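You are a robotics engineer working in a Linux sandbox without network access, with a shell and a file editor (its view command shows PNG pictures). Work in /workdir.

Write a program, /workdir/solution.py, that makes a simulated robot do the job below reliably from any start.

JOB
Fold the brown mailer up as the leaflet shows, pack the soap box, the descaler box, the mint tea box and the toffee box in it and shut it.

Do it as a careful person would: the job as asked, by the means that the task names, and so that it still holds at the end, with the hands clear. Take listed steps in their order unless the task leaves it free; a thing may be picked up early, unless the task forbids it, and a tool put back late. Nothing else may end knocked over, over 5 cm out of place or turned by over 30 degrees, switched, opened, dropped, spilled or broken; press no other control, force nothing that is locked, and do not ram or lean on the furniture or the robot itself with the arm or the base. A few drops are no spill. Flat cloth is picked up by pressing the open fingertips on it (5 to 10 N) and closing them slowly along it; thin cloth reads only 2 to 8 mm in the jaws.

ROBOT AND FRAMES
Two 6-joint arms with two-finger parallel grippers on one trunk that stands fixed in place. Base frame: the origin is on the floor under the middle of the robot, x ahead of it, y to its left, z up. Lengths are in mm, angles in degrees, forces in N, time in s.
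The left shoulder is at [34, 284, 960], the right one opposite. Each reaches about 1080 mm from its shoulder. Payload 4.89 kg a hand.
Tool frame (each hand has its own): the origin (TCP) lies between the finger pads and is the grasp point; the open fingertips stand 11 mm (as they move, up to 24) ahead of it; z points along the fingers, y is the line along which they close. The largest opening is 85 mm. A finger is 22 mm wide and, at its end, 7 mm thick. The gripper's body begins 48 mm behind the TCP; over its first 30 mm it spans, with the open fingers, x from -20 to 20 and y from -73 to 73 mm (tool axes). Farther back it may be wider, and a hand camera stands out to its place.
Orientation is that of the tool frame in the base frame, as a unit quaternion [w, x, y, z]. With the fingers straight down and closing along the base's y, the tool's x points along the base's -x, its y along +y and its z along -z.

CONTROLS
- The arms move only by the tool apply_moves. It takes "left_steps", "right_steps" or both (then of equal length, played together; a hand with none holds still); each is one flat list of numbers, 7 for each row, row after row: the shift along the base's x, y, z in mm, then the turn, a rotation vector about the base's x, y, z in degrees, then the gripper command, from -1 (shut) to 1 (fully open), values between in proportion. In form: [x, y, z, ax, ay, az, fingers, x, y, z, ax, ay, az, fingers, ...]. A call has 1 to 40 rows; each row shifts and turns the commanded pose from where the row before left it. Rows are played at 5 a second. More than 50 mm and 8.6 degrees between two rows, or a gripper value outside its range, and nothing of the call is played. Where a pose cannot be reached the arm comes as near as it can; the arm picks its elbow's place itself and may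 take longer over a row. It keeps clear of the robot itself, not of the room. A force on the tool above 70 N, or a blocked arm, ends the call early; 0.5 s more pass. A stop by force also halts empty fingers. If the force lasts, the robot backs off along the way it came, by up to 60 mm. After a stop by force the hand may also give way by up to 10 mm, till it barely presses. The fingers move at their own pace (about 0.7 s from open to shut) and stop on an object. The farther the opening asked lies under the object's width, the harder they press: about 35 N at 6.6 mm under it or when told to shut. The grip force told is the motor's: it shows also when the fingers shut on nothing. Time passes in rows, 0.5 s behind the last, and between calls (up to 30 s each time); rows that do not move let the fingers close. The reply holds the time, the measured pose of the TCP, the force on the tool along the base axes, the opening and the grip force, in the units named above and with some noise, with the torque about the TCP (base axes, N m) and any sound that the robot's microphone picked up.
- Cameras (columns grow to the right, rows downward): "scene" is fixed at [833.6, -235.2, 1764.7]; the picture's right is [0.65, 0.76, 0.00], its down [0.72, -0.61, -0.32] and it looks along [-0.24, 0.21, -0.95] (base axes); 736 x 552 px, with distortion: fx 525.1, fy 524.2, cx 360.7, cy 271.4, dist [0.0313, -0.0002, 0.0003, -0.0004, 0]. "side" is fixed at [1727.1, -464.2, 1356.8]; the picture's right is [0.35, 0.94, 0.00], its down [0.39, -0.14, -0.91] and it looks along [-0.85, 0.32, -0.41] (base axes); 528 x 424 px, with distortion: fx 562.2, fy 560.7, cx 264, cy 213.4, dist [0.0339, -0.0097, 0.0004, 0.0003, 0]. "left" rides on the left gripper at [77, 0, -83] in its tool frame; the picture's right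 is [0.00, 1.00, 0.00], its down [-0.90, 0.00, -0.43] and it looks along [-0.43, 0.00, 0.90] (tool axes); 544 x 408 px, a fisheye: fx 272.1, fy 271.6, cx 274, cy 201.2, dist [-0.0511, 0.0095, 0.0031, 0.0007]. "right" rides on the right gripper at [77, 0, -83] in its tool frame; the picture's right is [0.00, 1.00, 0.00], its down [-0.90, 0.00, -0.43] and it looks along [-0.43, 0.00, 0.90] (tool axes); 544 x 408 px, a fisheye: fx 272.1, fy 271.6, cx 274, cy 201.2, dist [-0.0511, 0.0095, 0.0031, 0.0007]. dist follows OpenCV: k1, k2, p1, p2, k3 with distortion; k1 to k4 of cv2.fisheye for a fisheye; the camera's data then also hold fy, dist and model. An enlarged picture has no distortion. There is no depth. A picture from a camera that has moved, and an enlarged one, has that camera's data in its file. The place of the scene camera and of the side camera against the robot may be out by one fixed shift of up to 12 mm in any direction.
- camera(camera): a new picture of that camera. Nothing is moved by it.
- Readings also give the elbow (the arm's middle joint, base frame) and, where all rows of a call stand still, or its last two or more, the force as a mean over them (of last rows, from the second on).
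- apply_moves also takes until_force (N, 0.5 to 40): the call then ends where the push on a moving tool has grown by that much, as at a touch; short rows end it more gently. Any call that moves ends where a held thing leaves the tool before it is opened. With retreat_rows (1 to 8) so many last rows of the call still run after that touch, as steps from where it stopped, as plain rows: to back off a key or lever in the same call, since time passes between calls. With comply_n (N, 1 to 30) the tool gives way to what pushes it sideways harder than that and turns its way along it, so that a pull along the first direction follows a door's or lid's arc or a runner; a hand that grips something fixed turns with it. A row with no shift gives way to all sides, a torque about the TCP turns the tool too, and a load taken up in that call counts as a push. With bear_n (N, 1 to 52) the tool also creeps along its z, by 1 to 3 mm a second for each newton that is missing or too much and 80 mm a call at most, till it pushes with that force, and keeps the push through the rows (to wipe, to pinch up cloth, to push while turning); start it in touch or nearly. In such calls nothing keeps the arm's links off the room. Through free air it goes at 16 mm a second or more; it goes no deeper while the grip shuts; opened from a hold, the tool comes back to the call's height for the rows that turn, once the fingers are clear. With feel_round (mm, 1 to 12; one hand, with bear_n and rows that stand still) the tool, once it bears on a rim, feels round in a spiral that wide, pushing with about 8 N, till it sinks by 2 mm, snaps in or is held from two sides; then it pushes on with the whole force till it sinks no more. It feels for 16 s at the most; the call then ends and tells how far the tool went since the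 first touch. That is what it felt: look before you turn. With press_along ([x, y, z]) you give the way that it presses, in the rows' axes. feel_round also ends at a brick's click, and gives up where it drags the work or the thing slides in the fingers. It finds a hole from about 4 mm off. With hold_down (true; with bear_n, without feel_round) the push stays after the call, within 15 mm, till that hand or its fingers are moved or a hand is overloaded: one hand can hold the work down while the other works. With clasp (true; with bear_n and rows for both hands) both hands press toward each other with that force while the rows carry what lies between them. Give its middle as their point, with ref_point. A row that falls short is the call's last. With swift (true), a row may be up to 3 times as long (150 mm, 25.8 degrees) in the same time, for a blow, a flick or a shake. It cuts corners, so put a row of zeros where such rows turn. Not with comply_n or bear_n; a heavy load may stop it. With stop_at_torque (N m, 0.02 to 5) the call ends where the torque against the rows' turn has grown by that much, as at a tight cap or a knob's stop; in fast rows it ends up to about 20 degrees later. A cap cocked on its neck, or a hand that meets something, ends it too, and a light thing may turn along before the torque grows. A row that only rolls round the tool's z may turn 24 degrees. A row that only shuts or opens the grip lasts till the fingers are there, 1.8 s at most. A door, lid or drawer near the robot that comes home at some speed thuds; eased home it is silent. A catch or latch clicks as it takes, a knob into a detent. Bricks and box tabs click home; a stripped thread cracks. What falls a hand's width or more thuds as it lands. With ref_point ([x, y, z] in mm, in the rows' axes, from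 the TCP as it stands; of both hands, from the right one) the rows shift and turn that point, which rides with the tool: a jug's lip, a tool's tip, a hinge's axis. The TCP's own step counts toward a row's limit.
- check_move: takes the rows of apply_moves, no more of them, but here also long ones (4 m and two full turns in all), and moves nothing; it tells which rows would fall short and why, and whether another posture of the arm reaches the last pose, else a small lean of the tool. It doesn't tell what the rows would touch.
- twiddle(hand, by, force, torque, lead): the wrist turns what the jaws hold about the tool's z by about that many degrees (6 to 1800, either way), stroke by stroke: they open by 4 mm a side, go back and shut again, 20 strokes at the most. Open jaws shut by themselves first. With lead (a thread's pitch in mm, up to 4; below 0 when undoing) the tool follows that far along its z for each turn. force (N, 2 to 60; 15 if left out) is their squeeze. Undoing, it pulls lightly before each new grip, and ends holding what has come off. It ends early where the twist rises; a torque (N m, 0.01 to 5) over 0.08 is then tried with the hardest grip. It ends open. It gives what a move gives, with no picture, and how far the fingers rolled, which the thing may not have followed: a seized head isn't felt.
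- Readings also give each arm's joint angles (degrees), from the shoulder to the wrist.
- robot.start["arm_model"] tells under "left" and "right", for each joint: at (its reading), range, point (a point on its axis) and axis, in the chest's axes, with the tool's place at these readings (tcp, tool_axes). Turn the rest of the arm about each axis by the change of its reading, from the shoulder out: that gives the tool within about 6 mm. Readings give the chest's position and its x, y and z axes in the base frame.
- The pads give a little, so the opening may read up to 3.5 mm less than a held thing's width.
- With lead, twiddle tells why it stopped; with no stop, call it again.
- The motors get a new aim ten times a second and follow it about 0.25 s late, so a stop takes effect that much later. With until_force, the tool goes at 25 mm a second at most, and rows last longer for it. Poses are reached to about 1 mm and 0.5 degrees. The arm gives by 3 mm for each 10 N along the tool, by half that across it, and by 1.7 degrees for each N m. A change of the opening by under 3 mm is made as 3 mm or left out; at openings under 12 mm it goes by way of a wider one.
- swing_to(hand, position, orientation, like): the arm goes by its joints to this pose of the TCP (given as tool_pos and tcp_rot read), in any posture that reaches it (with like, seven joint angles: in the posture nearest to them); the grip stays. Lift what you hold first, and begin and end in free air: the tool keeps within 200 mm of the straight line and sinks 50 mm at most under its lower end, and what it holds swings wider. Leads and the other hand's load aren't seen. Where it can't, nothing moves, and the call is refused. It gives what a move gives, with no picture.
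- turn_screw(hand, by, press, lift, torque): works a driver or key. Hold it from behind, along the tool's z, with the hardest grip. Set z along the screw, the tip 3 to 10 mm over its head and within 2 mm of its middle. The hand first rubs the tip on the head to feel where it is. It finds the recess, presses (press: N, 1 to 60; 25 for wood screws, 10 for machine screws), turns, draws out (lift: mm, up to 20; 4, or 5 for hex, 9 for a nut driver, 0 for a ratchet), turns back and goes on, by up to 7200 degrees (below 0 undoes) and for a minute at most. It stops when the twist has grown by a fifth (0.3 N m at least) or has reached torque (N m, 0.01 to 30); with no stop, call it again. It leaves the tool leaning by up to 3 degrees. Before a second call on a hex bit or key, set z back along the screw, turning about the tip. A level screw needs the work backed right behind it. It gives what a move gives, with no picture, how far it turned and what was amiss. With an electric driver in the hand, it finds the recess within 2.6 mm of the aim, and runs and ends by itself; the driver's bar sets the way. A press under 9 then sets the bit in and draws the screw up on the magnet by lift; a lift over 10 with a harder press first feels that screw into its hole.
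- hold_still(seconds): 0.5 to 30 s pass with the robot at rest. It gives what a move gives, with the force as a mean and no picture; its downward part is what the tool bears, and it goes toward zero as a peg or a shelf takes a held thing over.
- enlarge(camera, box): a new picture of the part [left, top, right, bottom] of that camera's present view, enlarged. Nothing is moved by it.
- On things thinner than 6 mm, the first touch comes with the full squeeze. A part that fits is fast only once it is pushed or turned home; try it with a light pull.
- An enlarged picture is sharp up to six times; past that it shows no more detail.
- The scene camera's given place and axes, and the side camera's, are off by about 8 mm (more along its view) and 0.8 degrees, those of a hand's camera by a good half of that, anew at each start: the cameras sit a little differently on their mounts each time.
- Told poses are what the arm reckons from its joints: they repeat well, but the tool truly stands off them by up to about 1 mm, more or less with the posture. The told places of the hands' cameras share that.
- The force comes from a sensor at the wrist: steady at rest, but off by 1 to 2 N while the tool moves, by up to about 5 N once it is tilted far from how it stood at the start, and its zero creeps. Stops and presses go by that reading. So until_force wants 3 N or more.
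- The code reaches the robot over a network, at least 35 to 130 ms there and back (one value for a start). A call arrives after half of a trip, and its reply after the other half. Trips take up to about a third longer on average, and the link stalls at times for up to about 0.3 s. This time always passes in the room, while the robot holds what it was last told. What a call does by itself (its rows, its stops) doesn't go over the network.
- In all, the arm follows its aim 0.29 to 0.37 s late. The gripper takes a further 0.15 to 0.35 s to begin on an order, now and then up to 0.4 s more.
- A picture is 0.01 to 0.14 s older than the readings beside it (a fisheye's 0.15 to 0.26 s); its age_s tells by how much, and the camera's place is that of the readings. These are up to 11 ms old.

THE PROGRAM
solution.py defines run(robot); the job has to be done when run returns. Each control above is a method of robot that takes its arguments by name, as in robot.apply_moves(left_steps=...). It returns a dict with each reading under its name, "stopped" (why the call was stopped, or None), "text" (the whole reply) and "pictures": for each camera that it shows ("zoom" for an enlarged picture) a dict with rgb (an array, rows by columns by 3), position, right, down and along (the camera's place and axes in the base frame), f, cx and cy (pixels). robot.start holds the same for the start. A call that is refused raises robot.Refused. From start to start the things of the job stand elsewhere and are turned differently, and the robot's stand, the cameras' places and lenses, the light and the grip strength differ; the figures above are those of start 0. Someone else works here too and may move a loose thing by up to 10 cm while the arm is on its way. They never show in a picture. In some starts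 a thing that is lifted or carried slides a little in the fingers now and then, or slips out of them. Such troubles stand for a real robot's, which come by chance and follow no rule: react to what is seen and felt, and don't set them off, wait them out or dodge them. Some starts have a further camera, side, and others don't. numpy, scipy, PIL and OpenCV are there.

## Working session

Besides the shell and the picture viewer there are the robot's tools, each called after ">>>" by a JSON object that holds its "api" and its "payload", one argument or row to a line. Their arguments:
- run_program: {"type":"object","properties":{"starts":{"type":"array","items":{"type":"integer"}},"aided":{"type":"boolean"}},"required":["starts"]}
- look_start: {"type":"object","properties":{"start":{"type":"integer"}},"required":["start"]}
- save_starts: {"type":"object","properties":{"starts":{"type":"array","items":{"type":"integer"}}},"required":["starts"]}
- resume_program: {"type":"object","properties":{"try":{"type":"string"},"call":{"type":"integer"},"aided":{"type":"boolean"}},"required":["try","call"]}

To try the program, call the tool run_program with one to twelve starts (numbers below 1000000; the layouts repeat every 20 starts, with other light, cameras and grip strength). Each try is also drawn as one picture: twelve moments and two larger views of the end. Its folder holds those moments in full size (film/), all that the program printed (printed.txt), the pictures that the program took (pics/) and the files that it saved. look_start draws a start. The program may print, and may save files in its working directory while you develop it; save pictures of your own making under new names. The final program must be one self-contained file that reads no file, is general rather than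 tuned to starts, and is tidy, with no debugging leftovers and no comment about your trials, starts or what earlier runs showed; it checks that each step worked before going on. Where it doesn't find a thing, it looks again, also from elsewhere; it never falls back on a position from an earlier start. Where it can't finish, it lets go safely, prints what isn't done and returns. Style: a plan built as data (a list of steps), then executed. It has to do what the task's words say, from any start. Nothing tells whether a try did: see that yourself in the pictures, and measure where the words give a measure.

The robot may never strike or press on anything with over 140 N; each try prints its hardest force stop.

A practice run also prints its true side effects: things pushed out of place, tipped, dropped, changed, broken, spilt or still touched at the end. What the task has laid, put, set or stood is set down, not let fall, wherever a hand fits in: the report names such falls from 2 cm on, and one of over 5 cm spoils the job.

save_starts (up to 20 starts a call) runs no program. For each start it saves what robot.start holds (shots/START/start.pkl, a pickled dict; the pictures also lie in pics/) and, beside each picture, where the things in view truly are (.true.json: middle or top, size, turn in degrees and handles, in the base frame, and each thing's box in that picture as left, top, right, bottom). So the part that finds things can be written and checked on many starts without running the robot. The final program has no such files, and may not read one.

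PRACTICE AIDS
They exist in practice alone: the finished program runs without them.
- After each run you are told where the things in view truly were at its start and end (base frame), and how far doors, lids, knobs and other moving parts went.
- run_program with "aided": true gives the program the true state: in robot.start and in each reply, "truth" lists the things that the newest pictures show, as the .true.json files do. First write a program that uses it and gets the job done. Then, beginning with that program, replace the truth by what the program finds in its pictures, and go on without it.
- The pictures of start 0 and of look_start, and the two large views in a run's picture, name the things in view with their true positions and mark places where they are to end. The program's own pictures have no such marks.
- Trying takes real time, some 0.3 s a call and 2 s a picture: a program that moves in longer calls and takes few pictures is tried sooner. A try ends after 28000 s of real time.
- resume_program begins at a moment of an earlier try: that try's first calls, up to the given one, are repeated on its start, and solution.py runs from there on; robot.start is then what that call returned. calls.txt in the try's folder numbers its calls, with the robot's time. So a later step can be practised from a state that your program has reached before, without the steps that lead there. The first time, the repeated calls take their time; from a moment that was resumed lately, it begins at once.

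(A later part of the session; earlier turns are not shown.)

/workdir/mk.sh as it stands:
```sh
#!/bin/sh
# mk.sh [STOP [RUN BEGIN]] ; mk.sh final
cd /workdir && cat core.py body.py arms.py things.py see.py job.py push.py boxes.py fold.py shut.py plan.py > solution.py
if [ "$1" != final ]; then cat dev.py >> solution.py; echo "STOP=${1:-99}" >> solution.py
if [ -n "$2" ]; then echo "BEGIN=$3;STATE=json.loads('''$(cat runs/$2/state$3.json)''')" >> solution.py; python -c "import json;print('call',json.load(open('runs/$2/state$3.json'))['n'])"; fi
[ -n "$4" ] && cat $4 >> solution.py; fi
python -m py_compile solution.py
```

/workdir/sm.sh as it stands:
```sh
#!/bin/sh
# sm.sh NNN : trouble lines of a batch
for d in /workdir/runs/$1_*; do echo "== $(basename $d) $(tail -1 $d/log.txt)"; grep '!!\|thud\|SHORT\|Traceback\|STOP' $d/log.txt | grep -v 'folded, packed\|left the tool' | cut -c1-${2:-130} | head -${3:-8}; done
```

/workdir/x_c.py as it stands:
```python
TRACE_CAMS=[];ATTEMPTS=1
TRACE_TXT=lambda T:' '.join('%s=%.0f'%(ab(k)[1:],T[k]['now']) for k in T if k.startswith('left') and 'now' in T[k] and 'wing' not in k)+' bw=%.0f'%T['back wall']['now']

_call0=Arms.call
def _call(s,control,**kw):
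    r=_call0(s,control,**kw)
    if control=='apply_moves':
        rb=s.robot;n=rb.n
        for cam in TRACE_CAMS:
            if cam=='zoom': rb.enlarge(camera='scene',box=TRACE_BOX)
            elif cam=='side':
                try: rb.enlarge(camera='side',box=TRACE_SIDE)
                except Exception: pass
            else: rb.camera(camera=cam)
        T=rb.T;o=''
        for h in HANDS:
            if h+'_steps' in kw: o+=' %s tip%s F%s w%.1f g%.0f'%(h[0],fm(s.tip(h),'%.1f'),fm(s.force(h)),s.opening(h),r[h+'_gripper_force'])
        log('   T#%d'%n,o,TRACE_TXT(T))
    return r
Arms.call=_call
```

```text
truly, at the end (base frame, mm): brown mailer middle [596.0, -136.0, 741.0], turned -91.0 degrees; soap box middle [626.0, -95.0, 752.0], turned -91.0 degrees; brown mailer inside top [600.0, -136.0, 743.0], turned -91.0 degrees; descaler box middle [622.0, -175.0, 751.0], turned 89.0 degrees; mint tea box middle [574.0, -94.0, 752.0], turned 89.0 degrees; toffee box middle [575.0, -175.0, 751.0], turned 89.0 degrees
truly, parts that move: brown mailer left lid wing turns from 90 (shut) to 0 (open) degrees: 0 at the start, 0 to 160.6 on the way, 95.1 at the end; brown mailer tuck flap turns from 90 (shut) to 0 (open) degrees: -0 at the start, -0 to 115.9 on the way, 89.6 at the end; brown mailer left back ear turns from 90 (shut) to 0 (open) degrees: 0 at the start, -21.9 to 150.4 on the way, 89.5 at the end; brown mailer lid turns from 90 (shut) to 0 (open) degrees: -0 at the start, -33.6 to 90 on the way, 90 at the end; brown mailer back wall turns from 90 (shut) to 0 (open) degrees: -0 at the start, -0 to 145.7 on the way, 90 at the end; brown mailer left wall top turns from 90 (shut) to 0 (open) degrees: 0 at the start, -0.8 to 95 on the way, 90 at the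 end; brown mailer left outer wall turns from 90 (shut) to 0 (open) degrees: -0 at the start, -0.3 to 90.4 on the way, 89.5 at the end; brown mailer left inner wall turns from 90 (shut) to 0 (open) degrees: 0 at the start, 0 to 110.8 on the way, 89.4 at the end
Trying to fold the left outer wall up: the left outer wall has not stayed folded
The mailer is folded, packed and shut.

start 71: the program ran to its end; ended at 811 s after 404 calls; force stops 0; side effects: none; picture: runs/042_start71/film.png
truly, at the start (base frame, mm): brown mailer middle [679.0, 74.0, 741.0], turned 149.0 degrees; soap box middle [381.0, -16.0, 749.0], turned -126.0 degrees; brown mailer inside top [677.0, 70.0, 743.0], turned 149.0 degrees; descaler box middle [379.0, 102.0, 748.0], turned 139.0 degrees; mint tea box middle [1063.0, -135.0, 749.0], turned 2.0 degrees; toffee box middle [965.0, -43.0, 748.0], turned -50.0 degrees; brown mailer right front ear middle [621.0, 212.0, 741.0], turned to -0.0 degrees (shut 90.0, open 0.0); brown mailer right inner wall middle [511.0, 175.0, 741.0], turned to 0.0 degrees (shut 90.0, open 0.0); brown mailer right wall top middle [540.0, 158.0, 741.0], turned to 0.0 degrees (shut 90.0, open 0.0); brown mailer right outer wall middle [569.0, 141.0, 741.0], turned to -0.0 degrees (shut 90.0, open 0.0); leaflet middle [769.0, 328.0, 873.0], turned -3.0 degrees; brown mailer right back ear middle [530.0, 61.0, 741.0], turned to 0.0 degrees (shut 90.0, open 0.0); brown mailer front wall middle [725.0, 150.0, 741.0], turned to 0.0 degrees (shut 90.0, open 0.0); brown mailer left lid wing middle [680.0, -136.0, 741.0], turned to 0.0 degrees (shut 90.0, open 0.0); brown mailer tuck flap middle [543.0, -150.0, 741.0], turned to -0.0 degrees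 (shut 90.0, open 0.0); brown mailer back wall middle [632.0, -3.0, 741.0], turned to -0.0 degrees (shut 90.0, open 0.0)
truly, at the end (base frame, mm): brown mailer middle [596.0, -211.0, 741.0], turned -91.0 degrees; soap box middle [381.0, -16.0, 749.0], turned -126.0 degrees; brown mailer inside top [600.0, -211.0, 743.0], turned -91.0 degrees; descaler box middle [379.0, 102.0, 748.0], turned 139.0 degrees; mint tea box middle [400.0, -181.0, 749.0], turned -58.0 degrees; toffee box middle [421.0, 239.0, 748.0], turned -50.0 degrees; brown mailer right inner wall middle [592.0, -378.0, 811.0], turned to 1.0 degrees (shut 90.0, open 0.0); brown mailer right wall top middle [593.0, -355.0, 787.0], turned to 1.0 degrees (shut 90.0, open 0.0); brown mailer right front ear middle [559.0, -307.0, 773.0], turned to 87.4 degrees (shut 90.0, open 0.0); brown mailer right lid wing middle [666.0, -323.0, 860.0], turned to 0.3 degrees (shut 90.0, open 0.0); brown mailer right outer wall middle [593.0, -331.0, 763.0], turned to 45.0 degrees (shut 90.0, open 0.0)
truly, parts that move: brown mailer right front ear turns from 90 (shut) to 0 (open) degrees: -0 at the start, -21.2 to 155.9 on the way, 87.4 at the end; brown mailer right inner wall turns from 90 (shut) to 0 (open) degrees: 0 at the start, 0 to 9.3 on the way, 1 at the end; brown mailer right wall top turns from 90 (shut) to 0 (open) degrees: 0 at the start, 0 to 10.2 on the way, 1 at the end; brown mailer right outer wall turns from 90 (shut) to 0 (open) degrees: -0 at the start, -2 to 89.5 on the way, 45 at the end; brown mailer right back ear turns from 90 (shut) to 0 (open) degrees: 0 at the start, -18.9 to 150.3 on the way, 84.7 at the end; brown mailer front wall turns from 90 (shut) to 0 (open) degrees: 0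 at the start, 0 to 144 on the way, 85.2 at the end; brown mailer left lid wing turns from 90 (shut) to 0 (open) degrees: 0 at the start, 0 to 1.5 on the way, 1.4 at the end; brown mailer tuck flap turns from 90 (shut) to 0 (open) degrees: -0 at the start, -0 to -0 on the way, 0 at the end
Trying to put the mint tea box ready: the mint tea box is not to be seen as expected
Trying to roll the left inner wall over and lock it: the side wall does not stand
Trying to roll the left inner wall over and lock it: the side wall is not in the jaws
Trying to roll the left inner wall over and lock it: the side wall is not in the jaws
Trying to roll the left inner wall over and lock it: the side wall is not in the jaws
Not done: roll the left inner wall over and lock it; roll the right inner wall over and lock it; pack the soap box; pack the descaler box; pack the mint tea box; pack the toffee box; bend the lid's right wing; bend the lid's left wing; bend the tuck flap; shut the lid; draw the hands back

start 72: the program ran to its end; ended at 722 s after 370 calls; force stops 0; side effects: none; picture: runs/042_start72/film.png
truly, at the start (base frame, mm): brown mailer middle [659.0, -204.0, 741.0], turned -27.0 degrees; soap box middle [313.0, 8.0, 749.0], turned -77.0 degrees; brown mailer inside top [661.0, -200.0, 743.0], turned -27.0 degrees; descaler box middle [293.0, -137.0, 748.0], turned 121.0 degrees; mint tea box middle [929.0, -20.0, 749.0], turned 152.0 degrees; toffee box middle [933.0, 82.0, 748.0], turned -172.0 degrees; brown mailer right front ear middle [728.0, -337.0, 741.0], turned to -0.0 degrees (shut 90.0, open 0.0); brown mailer front wall middle [619.0, -283.0, 741.0], turned to 0.0 degrees (shut 90.0, open 0.0); brown mailer right outer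 wall middle [774.0, -261.0, 741.0], turned to -0.0 degrees (shut 90.0, open 0.0); leaflet middle [702.0, 232.0, 873.0], turned -1.0 degrees; brown mailer right wall top middle [804.0, -276.0, 741.0], turned to 0.0 degrees (shut 90.0, open 0.0); brown mailer right inner wall middle [834.0, -291.0, 741.0], turned to 0.0 degrees (shut 90.0, open 0.0); brown mailer left front ear middle [511.0, -228.0, 741.0], turned to -0.0 degrees (shut 90.0, open 0.0); brown mailer left lid wing middle [641.0, 5.0, 741.0], turned to 0.0 degrees (shut 90.0, open 0.0); brown mailer right back ear middle [807.0, -179.0, 741.0], turned to 0.0 degrees (shut 90.0, open 0.0); brown mailer left back ear middle [590.0, -71.0, 741.0], turned to 0.0 degrees (shut 90.0, open 0.0)
truly, at the end (base frame, mm): brown mailer middle [602.0, -308.0, 741.0], turned -90.0 degrees; soap box middle [313.0, 8.0, 749.0], turned -77.0 degrees; brown mailer inside top [606.0, -308.0, 743.0], turned -90.0 degrees; descaler box middle [299.0, -141.0, 748.0], turned 60.0 degrees; mint tea box middle [402.0, -221.0, 749.0], turned 174.0 degrees; toffee box middle [381.0, 119.0, 748.0], turned -167.0 degrees; brown mailer right inner wall middle [602.0, -475.0, 812.0], turned to 1.1 degrees (shut 90.0, open 0.0); brown mailer right wall top middle [602.0, -452.0, 787.0], turned to 1.1 degrees (shut 90.0, open 0.0); brown mailer right front ear middle [567.0, -405.0, 773.0], turned to 86.5 degrees (shut 90.0, open 0.0); brown mailer right lid wing middle [677.0, -418.0, 860.0], turned to 0.7 degrees (shut 90.0, open 0.0); brown mailer right outer wall middle [602.0, -428.0, 763.0], turned to 45.1 degrees (shut 90.0, open 0.0); brown mailer tuck flap middle [688.0, -308.0, 942.0], turned to 0.0 degrees (shut 90.0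, open 0.0); brown mailer front wall middle [541.0, -308.0, 772.0], turned to 85.7 degrees (shut 90.0, open 0.0); brown mailer right back ear middle [639.0, -405.0, 774.0], turned to 85.6 degrees (shut 90.0, open 0.0)
truly, parts that move: brown mailer right front ear turns from 90 (shut) to 0 (open) degrees: -0 at the start, -23.4 to 153.5 on the way, 86.5 at the end; brown mailer front wall turns from 90 (shut) to 0 (open) degrees: 0 at the start, 0 to 144.8 on the way, 85.7 at the end; brown mailer right outer wall turns from 90 (shut) to 0 (open) degrees: -0 at the start, -2 to 89.4 on the way, 45.1 at the end; brown mailer right wall top turns from 90 (shut) to 0 (open) degrees: 0 at the start, 0 to 10.6 on the way, 1.1 at the end; brown mailer right inner wall turns from 90 (shut) to 0 (open) degrees: 0 at the start, 0 to 9.7 on the way, 1.1 at the end; brown mailer left front ear turns from 90 (shut) to 0 (open) degrees: -0 at the start, -23.4 to 152.9 on the way, 86.4 at the end; brown mailer left lid wing turns from 90 (shut) to 0 (open) degrees: 0 at the start, 0 to 1.5 on the way, 1.4 at the end; brown mailer right back ear turns from 90 (shut) to 0 (open) degrees: 0 at the start, -21.7 to 151.8 on the way, 85.6 at the end
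Trying to roll the left inner wall over and lock it: the tabs have not clicked home
Trying to roll the left inner wall over and lock it: the side wall is not in the jaws
Trying to roll the left inner wall over and lock it: the side wall is not in the jaws
Trying to roll the left inner wall over and lock it: the side wall is not in the jaws
Not done: roll the left inner wall over and lock it; roll the right inner wall over and lock it; pack the soap box; pack the descaler box; pack the mint tea box; pack the toffee box; bend the lid's right wing; bend the lid's left wing; bend the tuck flap; shut the lid; draw the hands back

start 77: the program ran to its end; ended at 984 s after 531 calls; force stops 0; side effects: none; picture: runs/042_start77/film.png
truly, at the start (base frame, mm): brown mailer middle [604.0, 20.0, 741.0], turned 36.0 degrees; soap box middle [298.0, 27.0, 749.0], turned -129.0 degrees; brown mailer inside top [601.0, 23.0, 743.0], turned 36.0 degrees; descaler box middle [339.0, 278.0, 748.0], turned -124.0 degrees; mint tea box middle [868.0, 54.0, 749.0], turned 13.0 degrees; toffee box middle [941.0, 167.0, 748.0], turned 124.0 degrees; brown mailer left front ear middle [559.0, -123.0, 741.0], turned to -0.0 degrees (shut 90.0, open 0.0); brown mailer left outer wall middle [500.0, -56.0, 741.0], turned to -0.0 degrees (shut 90.0, open 0.0); brown mailer left wall top middle [473.0, -77.0, 741.0], turned to 0.0 degrees (shut 90.0, open 0.0); brown mailer tuck flap middle [448.0, 231.0, 741.0], turned to -0.0 degrees (shut 90.0, open 0.0); brown mailer left inner wall middle [446.0, -96.0, 741.0], turned to 0.0 degrees (shut 90.0, open 0.0); brown mailer front wall middle [657.0, -51.0, 741.0], turned to 0.0 degrees (shut 90.0, open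 0.0); brown mailer right lid wing middle [586.0, 229.0, 741.0], turned to 0.0 degrees (shut 90.0, open 0.0); brown mailer lid middle [498.0, 163.0, 741.0], turned to -0.0 degrees (shut 90.0, open 0.0); brown mailer left back ear middle [454.0, 19.0, 741.0], turned to 0.0 degrees (shut 90.0, open 0.0); leaflet middle [710.0, 387.0, 873.0], turned 0.0 degrees
truly, at the end (base frame, mm): brown mailer middle [595.0, -85.0, 741.0], turned -91.0 degrees; soap box middle [623.0, -43.0, 752.0], turned 89.0 degrees; brown mailer inside top [599.0, -85.0, 743.0], turned -91.0 degrees; descaler box middle [621.0, -125.0, 751.0], turned 89.0 degrees; mint tea box middle [571.0, -43.0, 752.0], turned -91.0 degrees; toffee box middle [572.0, -124.0, 751.0], turned -91.0 degrees
truly, parts that move: brown mailer left front ear turns from 90 (shut) to 0 (open) degrees: -0 at the start, -19.5 to 155.6 on the way, 89.5 at the end; brown mailer left outer wall turns from 90 (shut) to 0 (open) degrees: -0 at the start, -0.3 to 90.4 on the way, 89.6 at the end; brown mailer left wall top turns from 90 (shut) to 0 (open) degrees: 0 at the start, -0.8 to 94 on the way, 92.3 at the end; brown mailer tuck flap turns from 90 (shut) to 0 (open) degrees: -0 at the start, -0 to 116.1 on the way, 89.7 at the end; brown mailer left inner wall turns from 90 (shut) to 0 (open) degrees: 0 at the start, 0 to 110.5 on the way, 87 at the end; brown mailer front wall turns from 90 (shut) to 0 (open) degrees: 0 at the start, 0 to 143.4 on the way, 89.3 at the end; brown mailer right lid wing turns from 90 (shut) to 0 (open) degrees: 0 at the start, 0 to 162.1 on the way, 95.8 at the end; brown mailer lid turns from 90 (shut) to 0 (open) degrees: -0 at the start, -34.7 to 89.9 on the way, 89.9 at the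 end
Trying to pack the soap box: the soap box is out of reach
The mailer is folded, packed and shut.

start 78: the program ran to its end; ended at 924 s after 493 calls; force stops 0; side effects: none; picture: runs/042_start78/film.png
truly, at the start (base frame, mm): brown mailer middle [655.0, -78.0, 741.0], turned -16.0 degrees; soap box middle [369.0, 144.0, 749.0], turned 40.0 degrees; brown mailer inside top [656.0, -74.0, 743.0], turned -16.0 degrees; descaler box middle [514.0, 136.0, 748.0], turned 16.0 degrees; mint tea box middle [1025.0, 155.0, 749.0], turned -50.0 degrees; toffee box middle [890.0, 20.0, 748.0], turned 53.0 degrees; leaflet middle [619.0, 365.0, 873.0], turned 6.0 degrees; brown mailer tuck flap middle [726.0, 174.0, 741.0], turned to -0.0 degrees (shut 90.0, open 0.0); brown mailer left lid wing middle [598.0, 123.0, 741.0], turned to 0.0 degrees (shut 90.0, open 0.0); brown mailer lid middle [703.0, 93.0, 741.0], turned to -0.0 degrees (shut 90.0, open 0.0); brown mailer left front ear middle [515.0, -130.0, 741.0], turned to -0.0 degrees (shut 90.0, open 0.0); brown mailer front wall middle [631.0, -164.0, 741.0], turned to 0.0 degrees (shut 90.0, open 0.0); brown mailer left back ear middle [562.0, 40.0, 741.0], turned to 0.0 degrees (shut 90.0, open 0.0); brown mailer left outer wall middle [531.0, -43.0, 741.0], turned to -0.0 degrees (shut 90.0, open 0.0); brown mailer left wall top middle [498.0, -34.0, 741.0], turned to 0.0 degrees (shut 90.0, open 0.0); brown mailer left inner wall middle [466.0, -25.0, 741.0], turned to 0.0 degrees (shut 90.0, open 0.0)
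truly, at the end (base frame, mm): brown mailer middle [598.0, -82.0, 741.0], turned -90.0 degrees; soap box middle [627.0, -41.0, 752.0], turned -91.0 degrees; brown mailer inside top [602.0, -82.0, 743.0], turned -90.0 degrees; descaler box middle [625.0, -122.0, 751.0], turned -89.0 degrees; mint tea box middle [575.0, -42.0, 752.0], turned 90.0 degrees; toffee box middle [579.0, -122.0, 751.0], turned -89.0 degrees; leaflet middle [619.0, 365.0, 873.0], turned 6.0 degrees
truly, parts that move: brown mailer tuck flap turns from 90 (shut) to 0 (open) degrees: -0 at the start, -0 to 115.4 on the way, 89.2 at the end; brown mailer left lid wing turns from 90 (shut) to 0 (open) degrees: 0 at the start, 0 to 158.5 on the way, 93.8 at the end; brown mailer lid turns from 90 (shut) to 0 (open) degrees: -0 at the start, -33.1 to 90.5 on the way, 90.4 at the end; brown mailer left front ear turns from 90 (shut) to 0 (open) degrees: -0 at the start, -21.6 to 156.2 on the way, 89.5 at the end; brown mailer front wall turns from 90 (shut) to 0 (open) degrees: 0 at the start, 0 to 144.1 on the way, 89.7 at the end; brown mailer left back ear turns from 90 (shut) to 0 (open) degrees: 0 at the start, -22.4 to 147.1 on the way, 90 at the end; brown mailer left outer wall turns from 90 (shut) to 0 (open) degrees: -0 at the start, -0.1 to 90.4 on the way, 89.6 at the end; brown mailer left wall top turns from 90 (shut) to 0 (open) degrees: 0 at the start, -0.9 to 94 on the way, 92.4 at the end
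The mailer is folded, packed and shut.

start 79: the program ran to its end; ended at 774 s after 389 calls; force stops 1, the hardest at 70 N; side effects: none; picture: runs/042_start79/film.png
truly, at the start (base frame, mm): brown mailer middle [645.0, -119.0, 741.0], turned 12.0 degrees; soap box middle [316.0, 80.0, 749.0], turned -73.0 degrees; brown mailer inside top [644.0, -115.0, 743.0], turned 12.0 degrees; descaler box middle [357.0, -54.0, 748.0], turned 99.0 degrees; mint tea box middle [950.0, -150.0, 749.0], turned -103.0 degrees; toffee box middle [826.0, 98.0, 748.0], turned -163.0 degrees; leaflet middle [654.0, 291.0, 873.0], turned -1.0 degrees; brown mailer left front ear middle [544.0, -230.0, 741.0], turned to -0.0 degrees (shut 90.0, open 0.0); brown mailer tuck flap middle [591.0, 137.0, 741.0], turned to -0.0 degrees (shut 90.0, open 0.0); brown mailer left wall top middle [486.0, -152.0, 741.0], turned to 0.0 degrees (shut 90.0, open 0.0); brown mailer front wall middle [663.0, -206.0, 741.0], turned to 0.0 degrees (shut 90.0, open 0.0); brown mailer left inner wall middle [453.0, -159.0, 741.0], turned to 0.0 degrees (shut 90.0, open 0.0); brown mailer left outer wall middle [519.0, -145.0, 741.0], turned to -0.0 degrees (shut 90.0, open 0.0); brown mailer right lid wing middle [716.0, 78.0, 741.0], turned to 0.0 degrees (shut 90.0, open 0.0); brown mailer lid middle [609.0, 55.0, 741.0], turned to -0.0 degrees (shut 90.0, open 0.0); brown mailer left back ear middle [508.0, -57.0, 741.0], turned to 0.0 degrees (shut 90.0, open 0.0)
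truly, at the end (base frame, mm): brown mailer middle [594.0, -254.0, 741.0], turned -90.0 degrees; soap box middle [316.0, 80.0, 749.0], turned -73.0 degrees; brown mailer inside top [598.0, -254.0, 743.0], turned -90.0 degrees; descaler box middle [357.0, -54.0, 748.0], turned 99.0 degrees; mint tea box middle [321.0, -240.0, 749.0], turned -113.0 degrees; toffee box middle [321.0, 202.0, 748.0], turned -103.0 degrees; brown mailer right inner wall middle [593.0, -421.0, 811.0], turned to 1.1 degrees (shut 90.0, open 0.0); brown mailer right wall top middle [593.0, -398.0, 787.0], turned to 1.0 degrees (shut 90.0, open 0.0); brown mailer right front ear middle [558.0, -350.0, 773.0], turned to 87.6 degrees (shut 90.0, open 0.0); brown mailer right lid wing middle [667.0, -364.0, 860.0], turned to 0.4 degrees (shut 90.0, open 0.0); brown mailer right outer wall middle [593.0, -374.0, 763.0], turned to 44.7 degrees (shut 90.0, open 0.0); brown mailer tuck flap middle [677.0, -255.0, 943.0], turned to 0.0 degrees (shut 90.0, open 0.0)
truly, parts that move: brown mailer left front ear turns from 90 (shut) to 0 (open) degrees: -0 at the start, -22.1 to 153.8 on the way, 87 at the end; brown mailer tuck flap turns from 90 (shut) to 0 (open) degrees: -0 at the start, -0 to -0 on the way, 0 at the end; brown mailer left wall top turns from 90 (shut) to 0 (open) degrees: 0 at the start, -0.8 to 133.8 on the way, 75.2 at the end; brown mailer front wall turns from 90 (shut) to 0 (open) degrees: 0 at the start, 0 to 144.3 on the way, 85.4 at the end; brown mailer left inner wall turns from 90 (shut) to 0 (open) degrees: 0 at the start, 0 to 116.3 on the way, 36.4 at the end; brown mailer left outer wall turns from 90 (shut) to 0 (open) degrees: -0 at the start, -1.8 to 90.3 on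 the way, 11.1 at the end; brown mailer right lid wing turns from 90 (shut) to 0 (open) degrees: 0 at the start, 0 to 0.6 on the way, 0.4 at the end; brown mailer lid turns from 90 (shut) to 0 (open) degrees: -0 at the start, -0 to 10.3 on the way, 0.9 at the end
Trying to fold the front wall up: the arm was stopped: stopped in row 7 (right hand): the force on the tool passed its limit at 70 N (the readings are from after the stop); the commanded pose is now the measured one
Trying to roll the left inner wall over and lock it: the tabs have not clicked home
Trying to roll the left inner wall over and lock it: the side wall is not in the jaws
Trying to roll the left inner wall over and lock it: the side wall is not in the jaws
Trying to roll the left inner wall over and lock it: the side wall is not in the jaws
Not done: roll the left inner wall over and lock it; roll the right inner wall over and lock it; pack the soap box; pack the descaler box; pack the mint tea box; pack the toffee box; bend the lid's right wing; bend the lid's left wing; bend the tuck flap; shut the lid; draw the hands back
```

```bash
cd /workdir && ./sm.sh 042
```

```text
== 042_start60 END #358 t700
!! Trying to roll the left inner wall over and lock it: the tabs have not clicked home
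!! Trying to roll the left inner wall over and lock it: the side wall is not in the jaws
!! Trying to roll the left inner wall over and lock it: the side wall is not in the jaws
!! Trying to roll the left inner wall over and lock it: the side wall is not in the jaws
!! Not done: roll the left inner wall over and lock it; roll the right inner wall over and lock it; pack the soap box; pack the de
== 042_start63 END #359 t695
!! Trying to roll the left inner wall over and lock it: the tabs have not clicked home
!! Trying to roll the left inner wall over and lock it: the side wall is not in the jaws
!! Trying to roll the left inner wall over and lock it: the side wall is not in the jaws
!! Trying to roll the left inner wall over and lock it: the side wall is not in the jaws
!! Not done: roll the left inner wall over and lock it; roll the right inner wall over and lock it; pack the soap box; pack the de
== 042_start64 END #399 t786
   #366 <heard: thud>
!! Trying to pack the descaler box: the descaler box is not in the jaws
!! Trying to pack the descaler box: the descaler box is not to be seen as expected
!! Trying to pack the descaler box: the descaler box is not to be seen as expected
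!! Trying to pack the descaler box: the descaler box is not to be seen as expected
!! Not done: pack the descaler box; pack the mint tea box; pack the toffee box; bend the lid's right wing; bend the lid's left win
== 042_start65 END #521 t952
!! Trying to put the mint tea box ready: no room to put the box
== 042_start66 END #436 t877
!! Trying to put the mint tea box ready: the mint tea box is not in the jaws
!! Trying to put the toffee box ready: the toffee box is not to be seen as expected
!! Trying to roll the left inner wall over and lock it: the side wall does not stand
!! Trying to roll the left inner wall over and lock it: the side wall is not in the jaws
!! Trying to roll the left inner wall over and lock it: the side wall is not in the jaws
!! Trying to roll the left inner wall over and lock it: the side wall is not in the jaws
!! Not done: roll the left inner wall over and lock it; roll the right inner wall over and lock it; pack the soap box; pack the de
== 042_start68 END #501 t876
== 042_start69 END #517 t952
!! Trying to fold the left outer wall up: the left outer wall has not stayed folded
== 042_start71 END #404 t811
!! Trying to put the mint tea box ready: the mint tea box is not to be seen as expected
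!! Trying to roll the left inner wall over and lock it: the side wall does not stand
!! Trying to roll the left inner wall over and lock it: the side wall is not in the jaws
!! Trying to roll the left inner wall over and lock it: the side wall is not in the jaws
!! Trying to roll the left inner wall over and lock it: the side wall is not in the jaws
!! Not done: roll the left inner wall over and lock it; roll the right inner wall over and lock it; pack the soap box; pack the de
== 042_start72 END #370 t722
!! Trying to roll the left inner wall over and lock it: the tabs have not clicked home
!! Trying to roll the left inner wall over and lock it: the side wall is not in the jaws
!! Trying to roll the left inner wall over and lock it: the side wall is not in the jaws
!! Trying to roll the left inner wall over and lock it: the side wall is not in the jaws
!! Not done: roll the left inner wall over and lock it; roll the right inner wall over and lock it; pack the soap box; pack the de
== 042_start77 END #531 t984
!! Trying to pack the soap box: the soap box is out of reach
== 042_start78 END #493 t924
== 042_start79 END #389 t774
   #75 STOP stopped in row 7 (right hand): the force on the tool passed its limit at 70 N (the readings are from after the
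!! Trying to fold the front wall up: the arm was stopped: stopped in row 7 (right hand): the force on the tool passed its limit at
!! Trying to roll the left inner wall over and lock it: the tabs have not clicked home
!! Trying to roll the left inner wall over and lock it: the side wall is not in the jaws
!! Trying to roll the left inner wall over and lock it: the side wall is not in the jaws
!! Trying to roll the left inner wall over and lock it: the side wall is not in the jaws
!! Not done: roll the left inner wall over and lock it; roll the right inner wall over and lock it; pack the soap box; pack the de
```

```bash
cd /workdir
for s in 60 63 66 71 72 79 65 69; do echo "== $s"; grep -B2 -A4 -m1 '^14 ' runs/042_start$s/log.txt | grep -v '^14\|   es' | cut -c1-100; done; sed -i "s/^TRACE_CAMS=\[\];/TRACE_CAMS=['left'];/" x_c.py;  ./mk.sh 15 042_start60 14 x_c.py
```

```text
== 60
   #244 mailer slr 168/170 (596 -206 -91) err(-0.6 -0.3 0.2)
   #259 feel l 69.2 open 0.0
!! Trying to roll the left inner wall over and lock it: the tabs have not clicked home
   #272 mailer slr 108/161 (598 -208 -91) err(0.2 -1.6 0.2)
== 63
   #243 mailer slr 150/154 (598 -254 -90) err(0.8 -0.2 -0.0)
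   #258 feel l 68.7 open 0.0
!! Trying to roll the left inner wall over and lock it: the tabs have not clicked home
   #271 mailer slr 105/159 (598 -254 -90) err(1.7 -0.4 0.0)
== 66
   #313 mailer slr 164/169 (601 -157 -88) err(2.0 -0.5 0.6) lfe=83/88
   #328 feel l 72.8 open 0.0
!! Trying to roll the left inner wall over and lock it: the side wall does not stand
   #338 mailer slr 116/176 (602 -156 -88) err(3.0 -0.7 1.1)
== 71
   #294 mailer slr 175/176 (595 -207 -90) err(-0.5 1.4 -0.1)
   #309 feel l 70.3 open 0.0
!! Trying to roll the left inner wall over and lock it: the side wall does not stand
   #319 mailer slr 129/176 (595 -208 -91) err(-1.4 1.4 0.5) low=46/52
== 72
   #256 mailer slr 159/165 (600 -304 -89) err(2.5 -0.5 0.4)
   #271 feel l 68.0 open 0.0
!! Trying to roll the left inner wall over and lock it: the tabs have not clicked home
   #284 mailer slr 103/161 (599 -304 -89) err(1.9 0.1 0.2) lid=6/1
== 79
   #263 mailer slr 171/173 (596 -257 -91) err(0.5 -0.5 -0.4)
   #278 feel l 67.8 open 0.0
!! Trying to roll the left inner wall over and lock it: the tabs have not clicked home
   #291 mailer slr 103/156 (596 -256 -91) err(0.0 -0.3 0.4)
== 65
   #289 mailer slr 166/166 (595 -208 -91) err(-0.9 0.1 0.1)
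   #298 <heard: click, click>
   #301 feel l 66.4 open 0.0
15 roll the right inner wall over and lock it  #304 t573
   #313 mailer slr 179/187 (596 -210 -91) err(0.7 -1.0 0.1)
== 69
   #282 mailer slr 193/195 (598 -203 -90) err(-0.1 -0.6 -0.1) lbe=83/89
   #297 <heard: click, click>
   #297 feel l 66.3 open 0.0
15 roll the right inner wall over and lock it  #300 t557
   #309 mailer slr 170/176 (597 -202 -90) err(-0.6 1.5 -0.2)
call 244
```

>>> {"api": "resume_program", "payload": {
  "try": "042_start60",
  "call": 244,
  "aided": true
}}

```text
start 60: the program ran to its end; ended at 483 s after 42 calls; force stops 0; side effects: none; picture: runs/043_start60/film.png
truly, at the start (base frame, mm): brown mailer middle [632.0, -95.0, 741.0], turned -5.0 degrees; soap box middle [433.0, 116.0, 749.0], turned 87.0 degrees; brown mailer inside top [632.0, -91.0, 743.0], turned -5.0 degrees; descaler box middle [303.0, 104.0, 748.0], turned 34.0 degrees; mint tea box middle [987.0, -96.0, 749.0], turned 14.0 degrees; toffee box middle [829.0, 18.0, 748.0], turned -130.0 degrees; leaflet middle [562.0, 314.0, 873.0], turned 5.0 degrees; brown mailer left lid wing middle [540.0, 93.0, 741.0], turned to 0.0 degrees (shut 90.0, open 0.0); brown mailer front wall middle [623.0, -184.0, 741.0], turned to 0.0 degrees (shut 90.0, open 0.0); brown mailer tuck flap middle [657.0, 166.0, 741.0], turned to -0.0 degrees (shut 90.0, open 0.0); brown mailer right front ear middle [744.0, -194.0, 741.0], turned to -0.0 degrees (shut 90.0, open 0.0); brown mailer lid middle [649.0, 82.0, 741.0], turned to -0.0 degrees (shut 90.0, open 0.0); brown mailer left back ear middle [519.0, 4.0, 741.0], turned to 0.0 degrees (shut 90.0, open 0.0); brown mailer left front ear middle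 [503.0, -171.0, 741.0], turned to -0.0 degrees (shut 90.0, open 0.0); brown mailer right outer wall middle [760.0, -107.0, 741.0], turned to -0.0 degrees (shut 90.0, open 0.0); brown mailer back wall middle [640.0, -6.0, 741.0], turned to -0.0 degrees (shut 90.0, open 0.0)
truly, at the end (base frame, mm): brown mailer middle [597.0, -205.0, 741.0], turned -91.0 degrees; soap box middle [433.0, 116.0, 749.0], turned 87.0 degrees; brown mailer inside top [601.0, -205.0, 743.0], turned -91.0 degrees; descaler box middle [303.0, 104.0, 748.0], turned 34.0 degrees; mint tea box middle [281.0, -102.0, 749.0], turned -107.0 degrees; toffee box middle [260.0, 0.0, 748.0], turned -160.0 degrees; brown mailer right inner wall middle [594.0, -371.0, 812.0], turned to 1.3 degrees (shut 90.0, open 0.0); leaflet middle [562.0, 314.0, 873.0], turned 5.0 degrees; brown mailer right wall top middle [595.0, -349.0, 787.0], turned to 1.2 degrees (shut 90.0, open 0.0); brown mailer right front ear middle [560.0, -301.0, 773.0], turned to 86.5 degrees (shut 90.0, open 0.0); brown mailer right lid wing middle [671.0, -316.0, 860.0], turned to 0.3 degrees (shut 90.0, open 0.0)
truly, parts that move: brown mailer left lid wing turns from 90 (shut) to 0 (open) degrees: 0 at the start, 0 to 1.5 on the way, 1.4 at the end; brown mailer front wall turns from 90 (shut) to 0 (open) degrees: 0 at the start, 0 to 144.5 on the way, 85.5 at the end; brown mailer tuck flap turns from 90 (shut) to 0 (open) degrees: -0 at the start, -0 to -0 on the way, -0 at the end; brown mailer right front ear turns from 90 (shut) to 0 (open) degrees: -0 at the start, -22.5 to 154.3 on the way, 86.5 at the end; brown mailer lid turns from 90 (shut) to 0 (open) degrees: -0 at the start, -0 to 11.1 on the way, 0.6 at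 the end; brown mailer left back ear turns from 90 (shut) to 0 (open) degrees: 0 at the start, -21.3 to 145.9 on the way, 82.2 at the end; brown mailer left front ear turns from 90 (shut) to 0 (open) degrees: -0 at the start, -22.5 to 154.2 on the way, 87.1 at the end; brown mailer right outer wall turns from 90 (shut) to 0 (open) degrees: -0 at the start, -2 to 89.3 on the way, 45.1 at the end
Trying to roll the left inner wall over and lock it: the side wall does not stand
Not done: roll the left inner wall over and lock it
```

```bash
cd /workdir && d=$(ls -d runs/043*); cat $d/log.txt | sed 's/STOP.*held thing.*/left/' | cut -c1-150; ls $d/pics | grep png | tr '\n' ' '
```

```text
14 roll the left inner wall over and lock it  #246 t429
   T#247  l tip(-126.4 144.6 135.0) F(0 0 0) w0.0 g25 iw=1 wt=1 bw=77
   T#249  l tip(-126.7 99.7 135.2) F(0 0 0) w0.0 g24 iw=1 wt=1 bw=85
   T#251  l tip(-221.2 -2.4 44.3) F(-0 0 0) w0.0 g24 iw=1 wt=1 ow=45 fe=87 bw=85
   T#253  l tip(-111.5 -3.2 104.3) F(-1 0 0) w0.0 g24 iw=3 wt=4 ow=87 fe=89 be=89 bw=85
   T#255  l tip(-83.2 -2.7 37.7) F(1 0 3) w38.0 g0 iw=66 wt=69 ow=90 fe=90 be=90 bw=85
   T#257  l tip(-88.4 -2.4 16.8) F(1 -0 1) w34.0 g0 iw=87 wt=72 ow=90 fe=90 be=90 bw=85
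   T#259  l tip(-91.2 -3.1 16.5) F(1 0 -0) w28.1 g1 iw=93 wt=71 ow=89 fe=90 be=89 bw=85
   T#261  l tip(-95.5 -3.0 21.3) F(-2 1 -2) w9.2 g8 iw=112 wt=68 ow=90 fe=90 be=90 bw=85
   T#263  l tip(-94.8 -2.3 13.9) F(-3 -1 13) w9.2 g8 iw=112 wt=68 ow=90 fe=90 be=90 bw=85
   T#265  l tip(-94.7 -2.2 13.8) F(1 -0 1) w20.0 g0 iw=107 wt=66 ow=90 fe=90 be=90 bw=85
   T#267  l tip(-95.3 -3.6 13.9) F(-2 0 -3) w9.2 g16 iw=118 wt=62 ow=90 fe=90 be=90 bw=85
   T#269  l tip(-95.1 -3.4 11.4) F(-5 -5 22) w9.2 g15 iw=117 wt=63 ow=90 fe=90 be=90 bw=85
   T#271  l tip(-94.8 -3.6 11.6) F(1 0 1) w20.5 g1 iw=110 wt=62 ow=90 fe=90 be=90 bw=85
   T#273  l tip(-94.7 -3.6 74.0) F(-0 -0 -0) w0.0 g24 iw=73 wt=40 ow=54 fe=87 be=82 bw=85
   T#275  l tip(-94.5 -3.7 70.3) F(-0 -1 1) w0.0 g24 iw=75 wt=41 ow=54 fe=87 be=82 bw=85
   #276 feel l 70.3 open 0.0
!! Trying to roll the left inner wall over and lock it: the side wall does not stand
   T#277  l tip(590.4 -111.2 120.3) F(-0 -0 -0) w0.0 g24 iw=69 wt=39 ow=54 fe=87 be=82 bw=85
   T#279  l tip(359.7 559.9 327.0) F(0 0 0) w85.1 g0 iw=69 wt=39 ow=54 fe=87 be=82 bw=82
   T#281  r tip(536.6 -267.0 33.8) F(1 -0 1) w18.9 g0 iw=69 wt=39 ow=54 fe=87 be=82 bw=82
   T#283  r tip(536.0 -277.0 82.9) F(0 -1 0) w18.9 g0 iw=69 wt=39 ow=54 fe=87 be=82 bw=82
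   T#285  r tip(349.6 -519.5 326.9) F(0 1 0) w84.9 g0 iw=69 wt=39 ow=54 fe=87 be=82 bw=82
!! Not done: roll the left inner wall over and lock it
END #286 t483
282_right.png 284_scene.png 286_left.png 288_left.png 290_left.png 292_left.png 294_left.png 296_left.png 298_left.png 301_left.png 303_left.png 305_left.png 307_left.png 309_left.png 311_left.png 313_left.png 315_left.png 317_left.png 319_left.png 322_left.png 324_left.png 326_left.png 
```

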